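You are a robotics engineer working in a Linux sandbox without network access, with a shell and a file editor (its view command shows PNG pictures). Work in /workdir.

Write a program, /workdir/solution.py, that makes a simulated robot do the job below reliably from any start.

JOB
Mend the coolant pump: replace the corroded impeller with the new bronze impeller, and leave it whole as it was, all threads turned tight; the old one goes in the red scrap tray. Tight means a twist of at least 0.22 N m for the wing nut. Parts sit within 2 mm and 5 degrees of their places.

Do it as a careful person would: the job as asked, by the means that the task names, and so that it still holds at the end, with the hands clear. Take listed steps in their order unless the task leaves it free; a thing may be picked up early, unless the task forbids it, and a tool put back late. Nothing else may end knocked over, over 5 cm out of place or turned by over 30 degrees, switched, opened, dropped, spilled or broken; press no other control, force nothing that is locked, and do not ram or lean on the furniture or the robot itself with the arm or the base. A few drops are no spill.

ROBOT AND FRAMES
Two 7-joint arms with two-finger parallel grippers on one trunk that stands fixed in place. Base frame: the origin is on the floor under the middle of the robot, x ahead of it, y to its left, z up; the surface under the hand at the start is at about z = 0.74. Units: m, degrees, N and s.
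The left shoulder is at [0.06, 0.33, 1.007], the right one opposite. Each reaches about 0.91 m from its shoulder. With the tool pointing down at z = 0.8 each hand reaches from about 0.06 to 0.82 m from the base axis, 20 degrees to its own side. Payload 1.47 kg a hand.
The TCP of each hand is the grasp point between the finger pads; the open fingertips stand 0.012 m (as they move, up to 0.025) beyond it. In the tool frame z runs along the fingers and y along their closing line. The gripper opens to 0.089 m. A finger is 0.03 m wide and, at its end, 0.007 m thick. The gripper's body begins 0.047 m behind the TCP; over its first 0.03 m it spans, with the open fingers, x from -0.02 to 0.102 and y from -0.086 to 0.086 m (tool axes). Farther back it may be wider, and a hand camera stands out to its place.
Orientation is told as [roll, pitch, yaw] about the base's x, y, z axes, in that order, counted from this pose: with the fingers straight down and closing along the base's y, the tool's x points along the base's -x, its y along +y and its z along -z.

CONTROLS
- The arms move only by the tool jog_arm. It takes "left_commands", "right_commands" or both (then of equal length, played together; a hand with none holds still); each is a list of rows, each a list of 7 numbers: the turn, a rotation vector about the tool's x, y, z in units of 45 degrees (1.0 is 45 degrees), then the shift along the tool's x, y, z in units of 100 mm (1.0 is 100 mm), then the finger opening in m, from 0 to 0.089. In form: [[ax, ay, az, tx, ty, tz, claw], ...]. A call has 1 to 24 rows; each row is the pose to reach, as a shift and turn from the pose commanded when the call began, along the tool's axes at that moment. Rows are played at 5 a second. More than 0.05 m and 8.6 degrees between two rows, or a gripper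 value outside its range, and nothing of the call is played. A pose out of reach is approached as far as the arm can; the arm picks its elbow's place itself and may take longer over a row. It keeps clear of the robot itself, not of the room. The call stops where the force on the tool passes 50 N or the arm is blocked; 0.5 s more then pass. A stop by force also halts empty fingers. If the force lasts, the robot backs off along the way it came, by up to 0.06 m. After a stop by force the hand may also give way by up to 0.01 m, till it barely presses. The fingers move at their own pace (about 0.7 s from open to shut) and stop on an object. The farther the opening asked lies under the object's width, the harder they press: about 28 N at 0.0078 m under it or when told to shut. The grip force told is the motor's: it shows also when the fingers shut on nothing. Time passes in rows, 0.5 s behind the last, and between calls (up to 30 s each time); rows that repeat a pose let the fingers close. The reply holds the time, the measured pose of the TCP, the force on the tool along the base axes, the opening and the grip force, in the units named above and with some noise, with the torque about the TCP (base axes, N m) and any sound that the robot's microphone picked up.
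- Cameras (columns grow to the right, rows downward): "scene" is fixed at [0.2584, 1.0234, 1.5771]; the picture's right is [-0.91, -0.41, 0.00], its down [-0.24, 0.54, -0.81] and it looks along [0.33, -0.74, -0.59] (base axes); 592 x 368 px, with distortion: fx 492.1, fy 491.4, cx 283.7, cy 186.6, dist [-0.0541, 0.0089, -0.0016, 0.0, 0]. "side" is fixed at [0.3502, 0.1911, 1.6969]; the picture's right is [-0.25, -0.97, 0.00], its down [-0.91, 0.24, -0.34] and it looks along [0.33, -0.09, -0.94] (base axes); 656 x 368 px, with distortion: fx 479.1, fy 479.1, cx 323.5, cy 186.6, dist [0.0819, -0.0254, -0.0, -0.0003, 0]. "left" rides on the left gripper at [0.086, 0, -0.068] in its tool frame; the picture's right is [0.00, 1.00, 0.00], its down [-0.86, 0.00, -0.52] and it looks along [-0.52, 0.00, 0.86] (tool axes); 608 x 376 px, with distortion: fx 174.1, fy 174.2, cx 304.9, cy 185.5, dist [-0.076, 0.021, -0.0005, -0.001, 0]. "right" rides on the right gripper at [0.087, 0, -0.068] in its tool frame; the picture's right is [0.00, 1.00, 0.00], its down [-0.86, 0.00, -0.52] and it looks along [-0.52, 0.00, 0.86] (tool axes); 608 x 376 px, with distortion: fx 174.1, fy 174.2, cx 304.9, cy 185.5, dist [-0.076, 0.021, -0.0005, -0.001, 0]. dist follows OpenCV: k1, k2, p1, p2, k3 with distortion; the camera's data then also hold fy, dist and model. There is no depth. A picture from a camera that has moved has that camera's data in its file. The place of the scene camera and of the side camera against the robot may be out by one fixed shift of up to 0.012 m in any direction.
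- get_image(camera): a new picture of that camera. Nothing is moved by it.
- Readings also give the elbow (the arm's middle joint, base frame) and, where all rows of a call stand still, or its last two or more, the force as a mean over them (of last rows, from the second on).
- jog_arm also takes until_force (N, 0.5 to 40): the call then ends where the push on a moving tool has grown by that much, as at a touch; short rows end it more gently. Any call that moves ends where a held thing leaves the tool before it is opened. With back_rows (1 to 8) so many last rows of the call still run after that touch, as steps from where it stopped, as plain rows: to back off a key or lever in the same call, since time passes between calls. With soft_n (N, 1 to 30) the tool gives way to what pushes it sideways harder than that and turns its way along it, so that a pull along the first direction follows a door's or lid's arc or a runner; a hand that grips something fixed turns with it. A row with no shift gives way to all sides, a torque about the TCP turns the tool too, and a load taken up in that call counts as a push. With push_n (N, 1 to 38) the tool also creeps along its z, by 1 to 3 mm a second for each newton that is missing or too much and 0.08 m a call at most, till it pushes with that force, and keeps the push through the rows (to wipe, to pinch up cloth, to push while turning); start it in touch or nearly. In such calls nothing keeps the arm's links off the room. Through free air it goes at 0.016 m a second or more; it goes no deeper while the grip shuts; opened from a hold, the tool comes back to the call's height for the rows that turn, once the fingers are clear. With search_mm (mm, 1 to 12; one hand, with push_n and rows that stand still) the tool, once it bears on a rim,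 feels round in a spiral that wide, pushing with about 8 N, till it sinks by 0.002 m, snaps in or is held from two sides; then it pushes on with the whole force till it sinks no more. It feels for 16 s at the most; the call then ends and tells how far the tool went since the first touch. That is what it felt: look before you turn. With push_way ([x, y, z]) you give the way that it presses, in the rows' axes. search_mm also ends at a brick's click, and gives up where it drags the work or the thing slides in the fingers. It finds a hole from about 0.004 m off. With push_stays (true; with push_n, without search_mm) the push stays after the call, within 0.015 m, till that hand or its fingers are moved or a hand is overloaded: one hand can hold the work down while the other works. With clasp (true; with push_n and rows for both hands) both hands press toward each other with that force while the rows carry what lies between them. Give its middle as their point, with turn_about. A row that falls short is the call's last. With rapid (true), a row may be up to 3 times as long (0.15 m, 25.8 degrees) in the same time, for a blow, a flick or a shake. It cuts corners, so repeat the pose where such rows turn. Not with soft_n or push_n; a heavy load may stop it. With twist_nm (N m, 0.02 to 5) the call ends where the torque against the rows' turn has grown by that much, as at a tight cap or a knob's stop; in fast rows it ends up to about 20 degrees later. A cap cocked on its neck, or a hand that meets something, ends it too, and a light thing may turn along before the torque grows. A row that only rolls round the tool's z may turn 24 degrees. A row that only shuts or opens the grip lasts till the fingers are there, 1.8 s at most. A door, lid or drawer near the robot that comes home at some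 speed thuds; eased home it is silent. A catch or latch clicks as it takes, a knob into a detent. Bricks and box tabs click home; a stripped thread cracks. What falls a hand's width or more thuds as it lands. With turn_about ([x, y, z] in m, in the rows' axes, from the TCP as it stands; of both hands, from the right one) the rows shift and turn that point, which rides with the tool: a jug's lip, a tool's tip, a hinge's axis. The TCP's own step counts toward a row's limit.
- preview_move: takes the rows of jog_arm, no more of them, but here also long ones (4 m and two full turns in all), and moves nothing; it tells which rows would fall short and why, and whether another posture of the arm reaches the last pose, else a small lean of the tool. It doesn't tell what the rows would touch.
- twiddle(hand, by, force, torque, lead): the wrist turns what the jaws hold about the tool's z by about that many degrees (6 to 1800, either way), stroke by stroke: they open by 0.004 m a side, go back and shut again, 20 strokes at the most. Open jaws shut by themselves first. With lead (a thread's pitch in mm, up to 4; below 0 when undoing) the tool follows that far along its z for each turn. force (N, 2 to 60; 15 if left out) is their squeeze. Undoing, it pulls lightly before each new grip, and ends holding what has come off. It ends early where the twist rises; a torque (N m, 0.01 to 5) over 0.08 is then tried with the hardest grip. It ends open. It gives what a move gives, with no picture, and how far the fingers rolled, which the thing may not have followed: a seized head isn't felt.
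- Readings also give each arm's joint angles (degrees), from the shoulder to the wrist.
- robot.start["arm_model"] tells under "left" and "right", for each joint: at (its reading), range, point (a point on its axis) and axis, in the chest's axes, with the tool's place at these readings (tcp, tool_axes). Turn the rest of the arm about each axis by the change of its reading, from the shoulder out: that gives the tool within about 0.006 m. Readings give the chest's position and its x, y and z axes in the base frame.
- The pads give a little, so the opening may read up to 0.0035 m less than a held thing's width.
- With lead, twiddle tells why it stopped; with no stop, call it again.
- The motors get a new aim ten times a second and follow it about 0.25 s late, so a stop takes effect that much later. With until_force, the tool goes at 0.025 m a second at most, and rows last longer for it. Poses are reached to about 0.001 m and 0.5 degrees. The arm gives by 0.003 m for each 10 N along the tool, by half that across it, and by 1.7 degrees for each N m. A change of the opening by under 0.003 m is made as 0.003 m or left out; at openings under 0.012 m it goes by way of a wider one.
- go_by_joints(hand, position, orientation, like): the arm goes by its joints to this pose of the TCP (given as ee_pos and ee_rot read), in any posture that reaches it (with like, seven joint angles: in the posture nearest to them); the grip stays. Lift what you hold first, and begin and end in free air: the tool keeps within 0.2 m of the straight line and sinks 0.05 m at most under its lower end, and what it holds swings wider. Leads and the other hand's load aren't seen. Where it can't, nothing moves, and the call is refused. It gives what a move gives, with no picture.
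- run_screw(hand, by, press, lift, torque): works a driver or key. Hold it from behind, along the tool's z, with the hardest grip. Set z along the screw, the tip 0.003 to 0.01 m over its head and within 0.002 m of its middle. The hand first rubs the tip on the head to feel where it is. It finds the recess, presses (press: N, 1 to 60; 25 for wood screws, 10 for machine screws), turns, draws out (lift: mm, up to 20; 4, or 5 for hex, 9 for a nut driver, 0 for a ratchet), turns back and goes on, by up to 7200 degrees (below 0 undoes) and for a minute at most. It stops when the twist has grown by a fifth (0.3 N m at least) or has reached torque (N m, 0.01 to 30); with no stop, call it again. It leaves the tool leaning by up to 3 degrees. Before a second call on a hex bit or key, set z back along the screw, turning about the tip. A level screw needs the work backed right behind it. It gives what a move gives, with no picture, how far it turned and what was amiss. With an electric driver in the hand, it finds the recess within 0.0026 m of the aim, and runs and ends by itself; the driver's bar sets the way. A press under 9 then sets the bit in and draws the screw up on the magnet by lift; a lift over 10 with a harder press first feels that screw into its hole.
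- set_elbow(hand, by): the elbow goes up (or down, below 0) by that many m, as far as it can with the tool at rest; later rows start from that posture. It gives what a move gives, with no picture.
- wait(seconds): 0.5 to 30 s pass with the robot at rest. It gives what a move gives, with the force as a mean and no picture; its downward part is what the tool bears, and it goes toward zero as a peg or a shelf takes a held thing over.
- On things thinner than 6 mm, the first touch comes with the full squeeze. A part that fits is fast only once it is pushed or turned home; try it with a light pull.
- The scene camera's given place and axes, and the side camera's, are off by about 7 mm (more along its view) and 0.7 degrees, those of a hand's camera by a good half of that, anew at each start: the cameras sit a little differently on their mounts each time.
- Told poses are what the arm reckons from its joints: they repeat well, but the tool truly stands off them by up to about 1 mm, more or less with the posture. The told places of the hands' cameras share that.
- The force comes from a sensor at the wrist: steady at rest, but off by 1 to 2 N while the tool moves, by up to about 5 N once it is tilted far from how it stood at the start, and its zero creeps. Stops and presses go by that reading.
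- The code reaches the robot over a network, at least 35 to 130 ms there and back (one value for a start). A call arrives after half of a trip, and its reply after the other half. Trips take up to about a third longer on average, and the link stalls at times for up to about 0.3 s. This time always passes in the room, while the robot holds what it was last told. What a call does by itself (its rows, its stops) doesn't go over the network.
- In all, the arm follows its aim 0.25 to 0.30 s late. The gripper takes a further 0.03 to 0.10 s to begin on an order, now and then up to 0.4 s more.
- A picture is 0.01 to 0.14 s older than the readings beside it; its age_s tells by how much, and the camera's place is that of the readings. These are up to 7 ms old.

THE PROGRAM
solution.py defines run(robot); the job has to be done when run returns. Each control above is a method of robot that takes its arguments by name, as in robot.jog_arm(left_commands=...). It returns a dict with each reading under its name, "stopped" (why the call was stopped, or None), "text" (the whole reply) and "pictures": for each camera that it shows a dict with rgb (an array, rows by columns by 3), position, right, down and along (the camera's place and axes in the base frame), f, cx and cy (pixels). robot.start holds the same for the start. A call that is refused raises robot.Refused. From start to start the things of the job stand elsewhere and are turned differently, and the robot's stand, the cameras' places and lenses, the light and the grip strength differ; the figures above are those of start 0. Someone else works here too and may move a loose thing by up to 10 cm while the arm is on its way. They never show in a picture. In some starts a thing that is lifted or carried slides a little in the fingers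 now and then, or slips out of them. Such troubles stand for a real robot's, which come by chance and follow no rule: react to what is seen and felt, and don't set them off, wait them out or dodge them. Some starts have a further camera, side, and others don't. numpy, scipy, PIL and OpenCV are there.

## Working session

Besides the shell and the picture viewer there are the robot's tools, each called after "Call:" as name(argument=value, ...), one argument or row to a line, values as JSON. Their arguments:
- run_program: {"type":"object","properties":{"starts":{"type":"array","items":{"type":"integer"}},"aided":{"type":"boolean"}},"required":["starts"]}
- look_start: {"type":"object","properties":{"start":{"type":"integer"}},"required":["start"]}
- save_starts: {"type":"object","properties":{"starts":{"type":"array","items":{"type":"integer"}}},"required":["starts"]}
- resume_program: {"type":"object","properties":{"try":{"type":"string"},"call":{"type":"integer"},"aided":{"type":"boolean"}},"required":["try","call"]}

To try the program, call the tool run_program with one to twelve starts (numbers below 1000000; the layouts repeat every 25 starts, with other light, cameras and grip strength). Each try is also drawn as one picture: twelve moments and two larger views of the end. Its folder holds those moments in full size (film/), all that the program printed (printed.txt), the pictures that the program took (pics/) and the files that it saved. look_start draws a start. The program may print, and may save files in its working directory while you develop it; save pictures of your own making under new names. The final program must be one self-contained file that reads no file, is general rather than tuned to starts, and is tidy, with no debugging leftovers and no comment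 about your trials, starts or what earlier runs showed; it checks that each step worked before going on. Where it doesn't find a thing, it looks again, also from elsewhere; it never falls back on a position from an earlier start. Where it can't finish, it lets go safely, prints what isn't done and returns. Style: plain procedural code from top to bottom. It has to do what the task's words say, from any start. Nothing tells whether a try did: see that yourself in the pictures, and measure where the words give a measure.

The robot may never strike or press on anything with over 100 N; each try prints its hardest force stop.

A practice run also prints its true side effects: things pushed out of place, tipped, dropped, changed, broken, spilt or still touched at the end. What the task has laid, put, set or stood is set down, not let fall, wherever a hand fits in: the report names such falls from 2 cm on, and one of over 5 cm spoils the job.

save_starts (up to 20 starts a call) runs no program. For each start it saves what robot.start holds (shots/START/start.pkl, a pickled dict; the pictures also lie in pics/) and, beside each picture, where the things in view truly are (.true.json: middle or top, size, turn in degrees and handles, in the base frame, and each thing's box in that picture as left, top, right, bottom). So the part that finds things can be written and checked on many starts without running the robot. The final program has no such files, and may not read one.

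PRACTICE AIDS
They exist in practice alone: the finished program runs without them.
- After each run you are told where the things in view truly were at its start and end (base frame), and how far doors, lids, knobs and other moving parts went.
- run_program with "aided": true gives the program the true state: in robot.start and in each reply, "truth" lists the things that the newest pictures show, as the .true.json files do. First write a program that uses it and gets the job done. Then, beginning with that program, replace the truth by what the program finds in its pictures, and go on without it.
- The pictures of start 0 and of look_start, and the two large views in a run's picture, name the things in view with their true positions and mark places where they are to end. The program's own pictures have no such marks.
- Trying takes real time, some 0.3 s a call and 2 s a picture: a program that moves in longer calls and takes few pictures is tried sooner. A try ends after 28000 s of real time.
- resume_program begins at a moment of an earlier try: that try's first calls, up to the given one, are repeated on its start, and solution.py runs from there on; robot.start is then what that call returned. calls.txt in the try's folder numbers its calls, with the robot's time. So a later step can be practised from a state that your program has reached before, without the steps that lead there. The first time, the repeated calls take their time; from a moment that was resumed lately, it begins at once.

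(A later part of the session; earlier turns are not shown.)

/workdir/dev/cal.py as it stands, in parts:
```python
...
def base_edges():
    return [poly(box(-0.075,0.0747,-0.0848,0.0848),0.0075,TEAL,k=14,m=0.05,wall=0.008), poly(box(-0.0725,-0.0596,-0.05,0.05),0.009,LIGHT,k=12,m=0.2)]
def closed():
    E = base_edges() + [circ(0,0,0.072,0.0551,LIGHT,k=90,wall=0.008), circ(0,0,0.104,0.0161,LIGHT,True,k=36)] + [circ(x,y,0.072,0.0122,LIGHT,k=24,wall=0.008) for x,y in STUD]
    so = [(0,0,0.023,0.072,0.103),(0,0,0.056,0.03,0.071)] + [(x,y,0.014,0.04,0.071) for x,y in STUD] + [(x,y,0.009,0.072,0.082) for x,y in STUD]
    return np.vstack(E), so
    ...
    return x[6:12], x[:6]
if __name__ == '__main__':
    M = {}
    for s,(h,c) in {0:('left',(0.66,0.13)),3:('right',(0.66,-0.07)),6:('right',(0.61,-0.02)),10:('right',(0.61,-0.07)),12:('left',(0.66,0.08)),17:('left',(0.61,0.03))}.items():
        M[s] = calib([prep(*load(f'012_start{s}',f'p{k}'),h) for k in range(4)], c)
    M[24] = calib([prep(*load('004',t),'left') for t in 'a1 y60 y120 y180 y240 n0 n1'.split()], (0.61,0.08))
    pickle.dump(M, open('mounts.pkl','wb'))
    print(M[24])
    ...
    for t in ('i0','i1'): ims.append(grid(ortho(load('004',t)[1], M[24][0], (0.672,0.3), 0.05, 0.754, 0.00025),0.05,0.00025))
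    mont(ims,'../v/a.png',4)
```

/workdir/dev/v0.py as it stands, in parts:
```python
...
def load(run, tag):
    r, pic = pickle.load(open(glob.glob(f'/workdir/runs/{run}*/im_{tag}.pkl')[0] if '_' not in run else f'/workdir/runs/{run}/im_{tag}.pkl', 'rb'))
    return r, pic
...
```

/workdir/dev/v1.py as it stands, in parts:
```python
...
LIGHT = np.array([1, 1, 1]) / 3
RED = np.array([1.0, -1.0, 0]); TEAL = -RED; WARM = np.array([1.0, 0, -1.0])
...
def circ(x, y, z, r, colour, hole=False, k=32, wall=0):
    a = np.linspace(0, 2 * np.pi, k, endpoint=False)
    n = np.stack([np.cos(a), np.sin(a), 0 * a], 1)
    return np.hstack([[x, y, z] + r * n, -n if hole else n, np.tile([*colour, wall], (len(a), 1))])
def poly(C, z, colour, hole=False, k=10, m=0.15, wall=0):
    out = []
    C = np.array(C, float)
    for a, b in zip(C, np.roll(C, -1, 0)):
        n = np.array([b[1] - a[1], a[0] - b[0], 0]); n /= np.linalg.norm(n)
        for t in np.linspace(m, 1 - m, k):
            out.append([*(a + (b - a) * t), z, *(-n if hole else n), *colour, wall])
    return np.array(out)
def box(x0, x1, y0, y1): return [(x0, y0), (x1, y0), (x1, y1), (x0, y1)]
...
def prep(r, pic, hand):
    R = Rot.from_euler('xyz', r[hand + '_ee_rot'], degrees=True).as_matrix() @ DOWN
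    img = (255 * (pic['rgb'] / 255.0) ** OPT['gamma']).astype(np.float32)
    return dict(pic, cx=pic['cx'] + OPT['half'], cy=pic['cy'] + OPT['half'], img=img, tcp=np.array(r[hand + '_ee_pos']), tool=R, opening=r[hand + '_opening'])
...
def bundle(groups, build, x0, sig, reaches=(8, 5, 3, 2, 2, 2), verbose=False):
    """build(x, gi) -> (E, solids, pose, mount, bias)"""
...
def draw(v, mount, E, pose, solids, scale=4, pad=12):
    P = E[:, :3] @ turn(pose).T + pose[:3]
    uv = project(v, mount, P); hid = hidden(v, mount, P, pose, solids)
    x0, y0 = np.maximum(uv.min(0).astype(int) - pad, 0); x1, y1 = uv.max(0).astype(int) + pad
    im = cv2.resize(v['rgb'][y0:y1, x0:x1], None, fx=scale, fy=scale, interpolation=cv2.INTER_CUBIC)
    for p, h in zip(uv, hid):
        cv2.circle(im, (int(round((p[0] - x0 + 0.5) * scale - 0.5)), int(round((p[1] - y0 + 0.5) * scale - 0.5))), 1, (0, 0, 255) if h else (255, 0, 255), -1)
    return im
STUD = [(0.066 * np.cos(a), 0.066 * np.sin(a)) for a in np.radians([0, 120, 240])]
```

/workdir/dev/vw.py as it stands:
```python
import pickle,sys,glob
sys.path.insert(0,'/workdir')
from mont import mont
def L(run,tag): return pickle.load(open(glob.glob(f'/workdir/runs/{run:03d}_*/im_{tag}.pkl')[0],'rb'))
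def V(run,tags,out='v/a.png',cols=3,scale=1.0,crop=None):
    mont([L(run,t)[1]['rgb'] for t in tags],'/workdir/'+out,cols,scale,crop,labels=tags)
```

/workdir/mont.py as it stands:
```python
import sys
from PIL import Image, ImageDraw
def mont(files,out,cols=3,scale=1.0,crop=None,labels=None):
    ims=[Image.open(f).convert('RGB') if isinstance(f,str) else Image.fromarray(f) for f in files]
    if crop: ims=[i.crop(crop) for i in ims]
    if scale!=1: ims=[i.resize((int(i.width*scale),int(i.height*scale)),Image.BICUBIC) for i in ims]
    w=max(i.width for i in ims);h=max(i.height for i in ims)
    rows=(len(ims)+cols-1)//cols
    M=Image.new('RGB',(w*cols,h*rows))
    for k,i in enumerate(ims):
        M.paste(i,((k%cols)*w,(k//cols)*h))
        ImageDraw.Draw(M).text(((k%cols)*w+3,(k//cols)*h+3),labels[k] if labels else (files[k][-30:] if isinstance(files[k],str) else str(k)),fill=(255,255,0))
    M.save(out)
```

View /workdir/v/a.png

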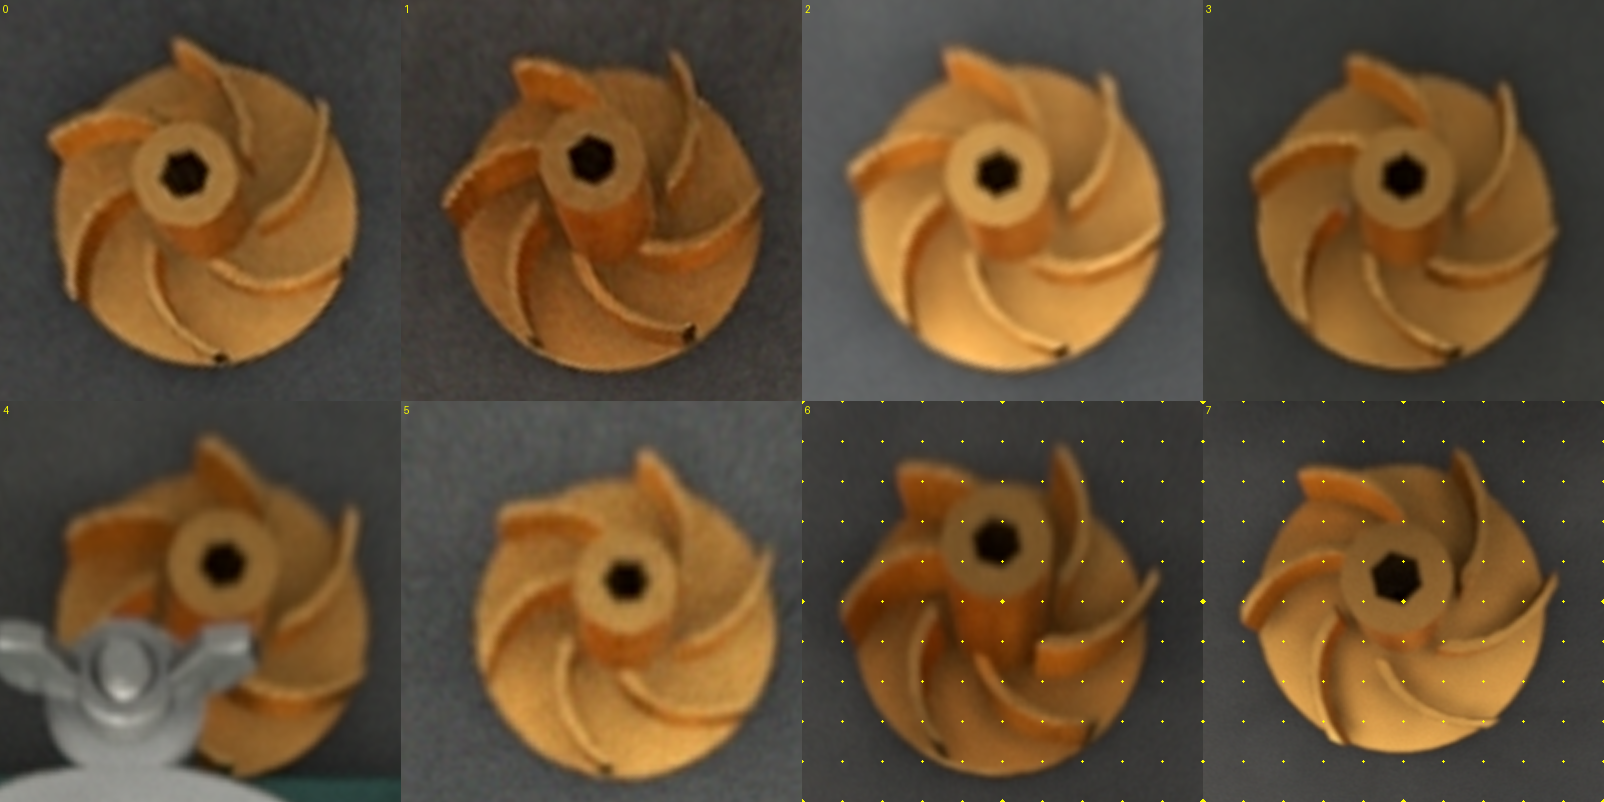

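```bash
cd /workdir/dev; cat > m2.py <<'E'
from cal import *
from vw import mont
M = pickle.load(open('mounts.pkl','rb'))
GREEN = np.array([0,1.0,0])
def vanes(t0,a,b,z,hw,colour):
    u = np.linspace(-0.85,0.8,10); out=[]
    for k in range(6):
        f = lambda u: (0.027+0.012*u)[:,None]*np.stack([np.cos(np.radians(60*k+t0+a*u+b*u*u)),np.sin(np.radians(60*k+t0+a*u+b*u*u))],1)
        p=f(u); t=f(u+1e-3)-p; n=t[:,::-1]*[1,-1]/np.linalg.norm(t,axis=1)[:,None]
        for s in (1,-1): out.append(np.hstack([p+s*hw*n,np.full((len(u),1),z),s*n,np.zeros((len(u),1)),np.tile([*colour,0],(len(u),1))]))
    return np.vstack(out)
hexa = lambda r,a=0: [(r*np.cos(t),r*np.sin(t)) for t in np.radians(np.arange(6)*60+a)]
def imp(d):
    R,zd,t0,a,b,zv,hw,hub,hx,ha,zh = d
    E=[circ(0,0,zd,R,WARM,k=70), vanes(t0,a,b,zv,hw,GREEN), circ(0,0,zh,hub,GREEN,k=24), poly(hexa(hx,ha),zh,LIGHT,True,k=4,m=0.25)]
    return np.vstack(E), [(0,0,0.013,0.004,0.028)]
def report(names,x,sd):
    for n,a,b in zip(names.split(),x,sd): print(n,round(a,5),'+-',round(b,5),end='; ')
    print()
if __name__=='__main__':
    d0=[0.038,0.003,-0.5,30,-1.5,0.014,0.0011,0.012,0.0056,0,0.029]; sg=[0.001,0.002,3,3,3,0.002,0.0005,0.0005,0.0005,3,0.0005]
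    cs=[(0,(0.712,0.372),-107),(12,(0.816,0.27),-81),(17,(0.596,0.279),-94),(24,(0.672,0.3),103)]
    G=[[prep(*load(f'012_start{s}',t),'left') for t in ('b0','b1')] if s!=24 else [prep(*load('004',t),'left') for t in ('i0','i1','g0.0','n0')] for s,c,y in cs]
    x0=list(d0);sig=list(sg)
    for s,c,y in cs: x0+=[*c,0.74,y+90,0,0]; sig+=[0.002,0.002,0.0007,0.3,0.1,0.1]
    build=lambda x,gi:(*imp(x[:11]),x[11+6*gi:][:6],M[cs[gi][0]][0],0.17)
    x,sd,inl,med=bundle(G,build,x0,sig,reaches=(4,3,2,1.5,1.5,1.5)); print(inl,med)
    report('R zd t0 a b zv hw hub hx ha zh',x,sd); print(x[11:].reshape(-1,6))
    ims=[]
    for gi,k in [(0,1),(3,0),(3,1)]:
        E,so,p,m,b=build(x,gi); ims.append(draw(G[gi][k],m,E,p,so,4 if k*gi==3 else 5))
    # open pump
    def opened(d):
        ro,ri,zg,rs,zs,hx,ha,zx=d
        E=base_edges()+[circ(0,0,zg,ro,RED,k=80),circ(0,0,zg,ri,RED,True,k=70),poly(hexa(hx,ha),zx,LIGHT,k=3,m=0.3)]+[circ(x,y,zs,rs,LIGHT,k=14,wall=0.02) for x,y in STUD]
        return np.vstack(E),[(0,0,0.056,0.03,0.063)]+[(x,y,0.014,0.04,0.063) for x,y in STUD]
    G=[[prep(*load('011',t),'right') for t in 's0 s1 s2 s3 o4'.split()],[prep(*load('011',t),'right') for t in ['c0']]+[prep(*load('010',t),'right') for t in ['c0','s0','o1']]]
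    d0=[0.0535,0.0435,0.064,0.0038,0.0838,0.0046,0,0.07]
    build=lambda x,gi:(*(opened(x[:8]) if gi==0 else closed()),x[8:14],x[14:20],0.17)
    x,sd,inl,med=bundle(G,build,d0+[0.66,-0.02,0.74,0,0,0]+[0]*6,[0.001]*5+[0.0005,5,0.001]+[0.002,0.002,0.0004,0.05,0.15,0.15]+[0.004]*3+[0.008]*3); print(inl,med)
    report('ro ri zg rs zs hx ha zx',x,sd); print(x[8:]); m5=x[14:20]; M[5]=(m5,x[8:14]); pickle.dump(M,open('mounts.pkl','wb'))
    E,so,p,m,b=build(x,0); ims.append(draw(G[0][2],m,E,p,so,3))
    # nuts
    def nut(d):
        ro,ri,zr,w0,w1,hw,zw=d
        return np.vstack([circ(0,0,zr,ro,LIGHT,k=20),circ(0,0,zr,ri,LIGHT,True,k=14)]+[poly(box(*sorted((s*w0,s*w1)),-hw,hw),zw,LIGHT,k=3,m=0.3) for s in (1,-1)]),[]
    G=[[prep(*load('010',t),'right') for t in ('nuts','nuts2')]]*3
    x0=[0.0072,0.0045,0.009,0.0125,0.019,0.0018,0.02];sig=[0.0005,0.0005,0.001,0.001,0.001,0.0005,0.001]
    for c,y in (((0.503,-0.118),-91),((0.5,-0.05),-104),((0.5,0.02),-97)): x0+=[*c,0.74,y,0,0]; sig+=[0.002,0.002,0.0003,2,0.1,0.1]
    build=lambda x,gi:(*nut(x[:7]),x[7+6*gi:][:6],m5,0.17)
    x,sd,inl,med=bundle(G,build,x0,sig,reaches=(2,2,1.5,1.5,1.5)); print(inl,med)
    report('ro ri zr w0 w1 hw zw',x,sd); print(x[7:].reshape(-1,6))
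    E,so,p,m,b=build(x,1); ims.append(draw(G[1][0],m,E,p,so,8))
    # cover
    def cov(d):
        return np.vstack([circ(0,0,0.008,0.0551,LIGHT,k=90,wall=0.008), circ(0,0,0.04,0.0161,LIGHT,True,k=36)] + [circ(x,y,0.008,0.0122,LIGHT,k=24,wall=0.008) for x,y in STUD]+ [circ(x,y,0.008,d[0],LIGHT,True,k=16,wall=0.008) for x,y in STUD]),[(0,0,0.023,0.008,0.039)]
    G=[[prep(*load('011',t),'right')] for t in ('c5','c4')]
    build=lambda x,gi:(*cov(x[:1]),x[1+6*gi:][:6],m5,0.17)
    x,sd,inl,med=bundle(G,build,[0.0048,0.47,-0.22,0.74,-20,0,0,0.47,-0.22,0.849,-20,0,0],[0.001]+[0.002,0.002,0.002,1,1,1]*2,reaches=(4,3,2,1.5,1.5,1.5)); print(inl,med)
    report('hole',x,sd); print(x[1:].reshape(-1,6)); print(sd[1:].reshape(-1,6)); print(G[1][0]['tcp'])
    E,so,p,m,b=build(x,1); ims.append(draw(G[1][0],m,E,p,so,2.5))
    mont(ims,'../v/a.png',3)
E
python3 m2.py
```

```text
0.8857010643220731 0.19287545315461652
R 0.03966 +- 5e-05; zd 0.00262 +- 0.00035; t0 -3.87857 +- 0.19851; a 27.43696 +- 0.14469; b -0.71149 +- 0.29402; zv 0.01448 +- 0.00033; hw 0.00117 +- 2e-05; hub 0.01184 +- 5e-05; hx 0.00582 +- 4e-05; ha -0.18124 +- 1.57887; zh 0.02951 +- 0.00032; 
[[  0.7121   0.3728   0.7399 -17.1692   0.0098  -0.0054]
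 [  0.8162   0.2695   0.7408   8.8495   0.0044   0.03  ]
 [  0.5957   0.2781   0.7401  -3.8143  -0.0076   0.0163]
 [  0.6729   0.301    0.7402 193.0984   0.0411  -0.0147]]
0.866210329807094 0.26361866700139414
ro 0.05462 +- 4e-05; ri 0.04579 +- 4e-05; zg 0.06407 +- 9e-05; rs 0.00308 +- 9e-05; zs 0.08507 +- 0.00019; hx 0.00403 +- 7e-05; ha -0.19797 +- 3.67284; zx 0.07139 +- 0.00016; 
[ 0.6593 -0.0205  0.7405  0.0869 -0.1592 -0.0689  0.0024 -0.0005 -0.0048  0.0028  0.0008 -0.0039]
0.9438943894389439 0.18200523468419386
ro 0.00757 +- 6e-05; ri 0.00448 +- 7e-05; zr 0.00985 +- 0.00026; w0 0.01083 +- 0.0001; w1 0.01717 +- 9e-05; hw 0.00161 +- 6e-05; zw 0.01983 +- 0.00026; 
[[   0.5031   -0.1193    0.7402  -90.8529   -0.0029   -0.0016]
 [   0.5001   -0.0499    0.7401 -103.5166   -0.0065   -0.0064]
 [   0.4996    0.0206    0.7398  -96.1004   -0.0032   -0.0024]]
0.8840579710144928 0.18635360433140477
hole 0.00503 +- 9e-05; 
[[  0.4698  -0.2201   0.7405 -20.182   -0.1773  -0.0781]
 [  0.4695  -0.2206   0.8484 -20.2587  -0.4498  -0.1216]]
[[0.0001 0.0001 0.0002 0.1141 0.1523 0.1331]
 [0.0001 0.0001 0.0001 0.1218 0.1361 0.1152]]
[ 0.4698 -0.2204  0.8893]
```

View /workdir/v/a.png

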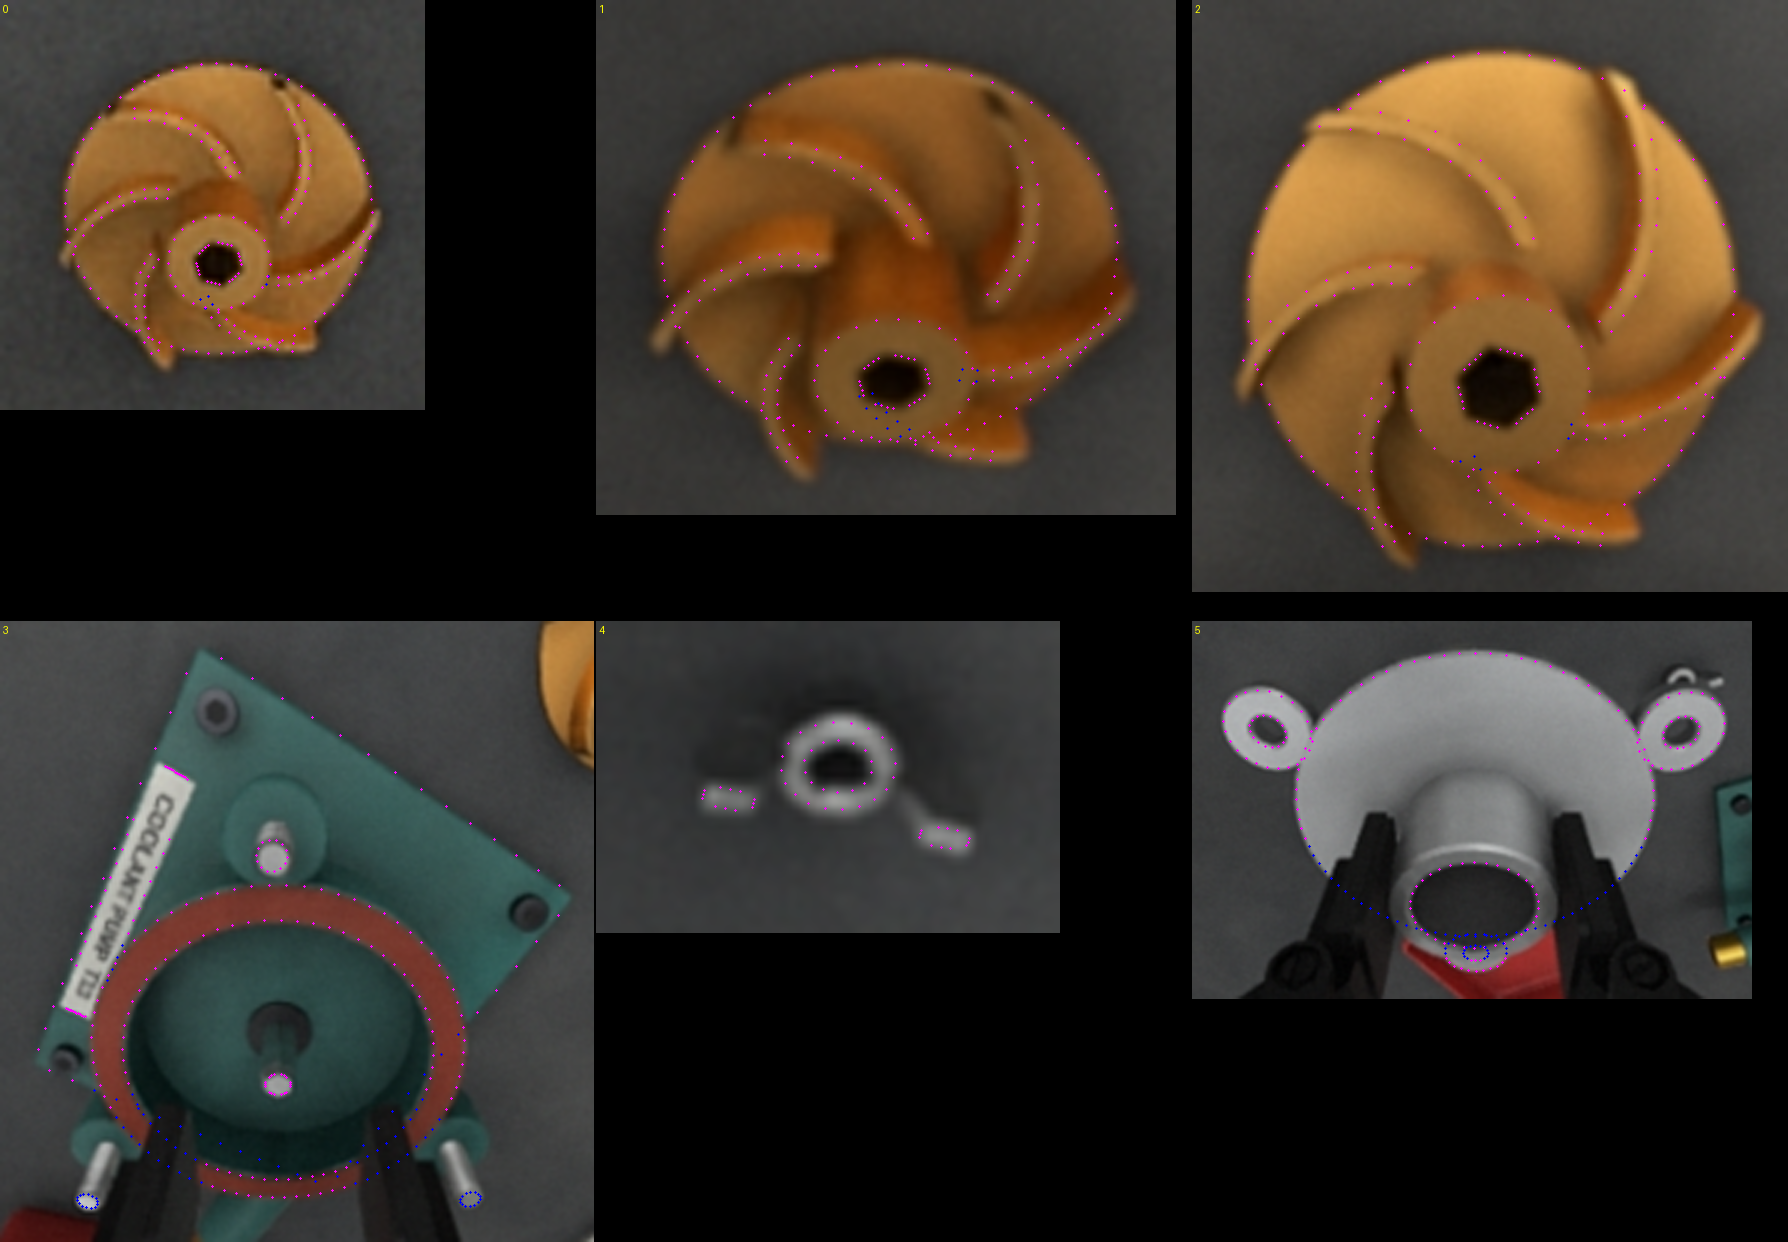

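```bash
cd /workdir; ls; ls dev runs; cat dev/base.py
```

```text
dev
mont.py
pics
runs
shots
solution.py
start0
tools_sum.py
v
dev:
base.py
cal.py
e1.py
e2.py
e3.py
e4.py
e5.py
e6.py
e7.py
e8.py
m1.py
m1b.py
m2.py
mounts.pkl
v0.py
v1.py
vw.py

runs:
003_start24
004_start24
005_start24
006_start24
007_start24
008_start5
009_start5
010_start5
011_start5
012_start0
012_start10
012_start12
012_start17
012_start3
012_start6
import pickle, time
import numpy as np
import cv2
from scipy.spatial.transform import Rotation as Rot

DOWN = np.diag([-1.0, 1.0, -1.0])
SH = {'left': np.array([0.06, 0.33, 1.007]), 'right': np.array([0.06, -0.33, 1.007])}
SIDE = {'left': 1, 'right': -1}
TIP = 0.025
S = {}
CMD = {}
GRIP = {}
np.set_printoptions(precision=4, suppress=True, linewidth=200)

def note(r):
    S['r'] = r
    return r

def init(robot):
    S['robot'] = robot; note(robot.start)
    for h in ('left', 'right'):
        CMD[h] = here(h); GRIP[h] = min(0.089, S['r'][h + '_opening'] + 0.0003)
        if S['r'][h + '_gripper_force'] > 5: GRIP[h] = 0.0

def pose(hand):
    r = S['r']
    return np.array(r[hand + '_ee_pos']), Rot.from_euler('xyz', r[hand + '_ee_rot'], degrees=True).as_matrix() @ DOWN

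def azimuth(hand, p):
    return np.degrees(np.arctan2(p[1] - SH[hand][1], p[0] - SH[hand][0]))

def frame(q):
    R = Rot.from_rotvec([q[4], q[5], 0], degrees=True).as_matrix() @ Rot.from_euler('z', q[3], degrees=True).as_matrix() @ DOWN
    return q[:3] - TIP * R[:, 2], R

def here(hand):
    p, R = pose(hand)
    ax = np.cross([0, 0, -1], R[:, 2]); s = np.linalg.norm(ax)
    lean = ax * (np.degrees(np.arcsin(s)) / s if s > 1e-9 else 0)
    Y = Rot.from_rotvec(-lean, degrees=True).as_matrix() @ R @ DOWN
    yaw = np.degrees(np.arctan2(Y[1, 0], Y[0, 0]))
    guess = azimuth(hand, p) + SIDE[hand] * (S['r'][hand + '_joint angles'][6] + 180)
    yaw += 360 * np.round((guess - yaw) / 360)
    return np.array([*(p + TIP * R[:, 2]), yaw, lean[0], lean[1]])

def show(hand, tag='', j=False):
    r = S['r']
    q = here(hand); e = q - CMD[hand]
    print(tag, 't', r['t'], np.round(q[:3], 4), np.round(q[3:], 1), 'e', np.round(e[:3] * 1000, 1), 'F', r[hand+'_force'], 'T', r[hand+'_ft_torque'], 'o', r[hand+'_opening'], r[hand+'_gripper_force'], r[hand+'_joint angles'] if j else '')
    ex = [l[:S.get('cut', 70)] for l in r['text'].split('\n') if not l.startswith(('t:', 'left_', 'right_', 'chest', 'left joints allow', 'right joints allow'))]
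    if ex: print('     ', ex)

def play(hand, way, **kw):
    for i in range(0, len(way), 24):
        part = way[i:i + 24]
        p0, R0 = frame(CMD[hand])
        rows = []
        for q, g in part:
            p, R = frame(q)
            rows.append([*map(float, Rot.from_matrix(R0.T @ R).as_rotvec(degrees=True) / 45), *map(float, R0.T @ (p - p0) * 10), float(g)])
        r = note(S['robot'].jog_arm(**{hand + '_commands': rows}, **kw))
        CMD[hand] = part[-1][0].copy(); GRIP[hand] = part[-1][1]
        if r['stopped'] or 'out of reach' in r['text']:
            if not r['stopped']: print('SHORT', r['text'][r['text'].find('out of reach'):][:200])
            CMD[hand] = here(hand)
            return r
    return r

def line(a, b, g, step=0.03, astep=8.0):
    n = int(max(1, np.ceil(np.linalg.norm(b[:3] - a[:3]) / step), np.ceil(np.linalg.norm(b[3:] - a[3:]) / astep)))
    return [(a + (b - a) * k / n, g) for k in range(1, n + 1)]

def move(hand, p=None, yaw=None, lean=None, grip=None, step=0.03, astep=8.0, hold=0, **kw):
    g = GRIP[hand] if grip is None else grip
    q = CMD[hand].copy()
    if p is not None: q[:3] = p
    if yaw is not None: q[3] = yaw
    if lean is not None: q[4:] = lean
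    way = line(CMD[hand], q, g, step, astep)
    if astep > 8: kw['rapid'] = True
    return play(hand, way + [way[-1]] * hold, **kw)

def snap(cam, tag):
    r = S['robot'].get_image(camera=cam)
    pic = r['pictures'][cam]
    pickle.dump((dict({k: v for k, v in S['r'].items() if k != 'pictures'}, truth=r.get('truth')), pic), open(f'im_{tag}.pkl', 'wb'))
    S['r']['truth'] = r.get('truth') or []
    return pic

def tr(name, near=None):
    T = [t for t in S['r'].get('truth', []) if t['name'] == name]
    if near is not None: T = sorted(T, key=lambda t: np.hypot(*(np.array(t['centre'][:2]) - near[:2])))[:1]
    return [(t['centre'], t['yaw'], t['tilt']) for t in T]

def stretch(hand, q):
    p, R = frame(q)
    v = p - 0.247 * R[:, 2] - SH[hand]
    a = v @ R[:, 2]
    return np.hypot(a, np.sqrt(v @ v - a * a) - 0.076)

def need_lean(hand, tip):
    a = np.radians(azimuth(hand, tip))
    for lean in np.arange(0, 30, 0.5):
        v = lean * np.array([np.sin(a), -np.cos(a)])
        if stretch(hand, np.array([*tip, 0, *v])) < 0.638: break
    return v

def touch(hand, depth, f=3, step=0.001):
    return move(hand, CMD[hand][:3] - [0, 0, depth], step=step, until_force=f)
```

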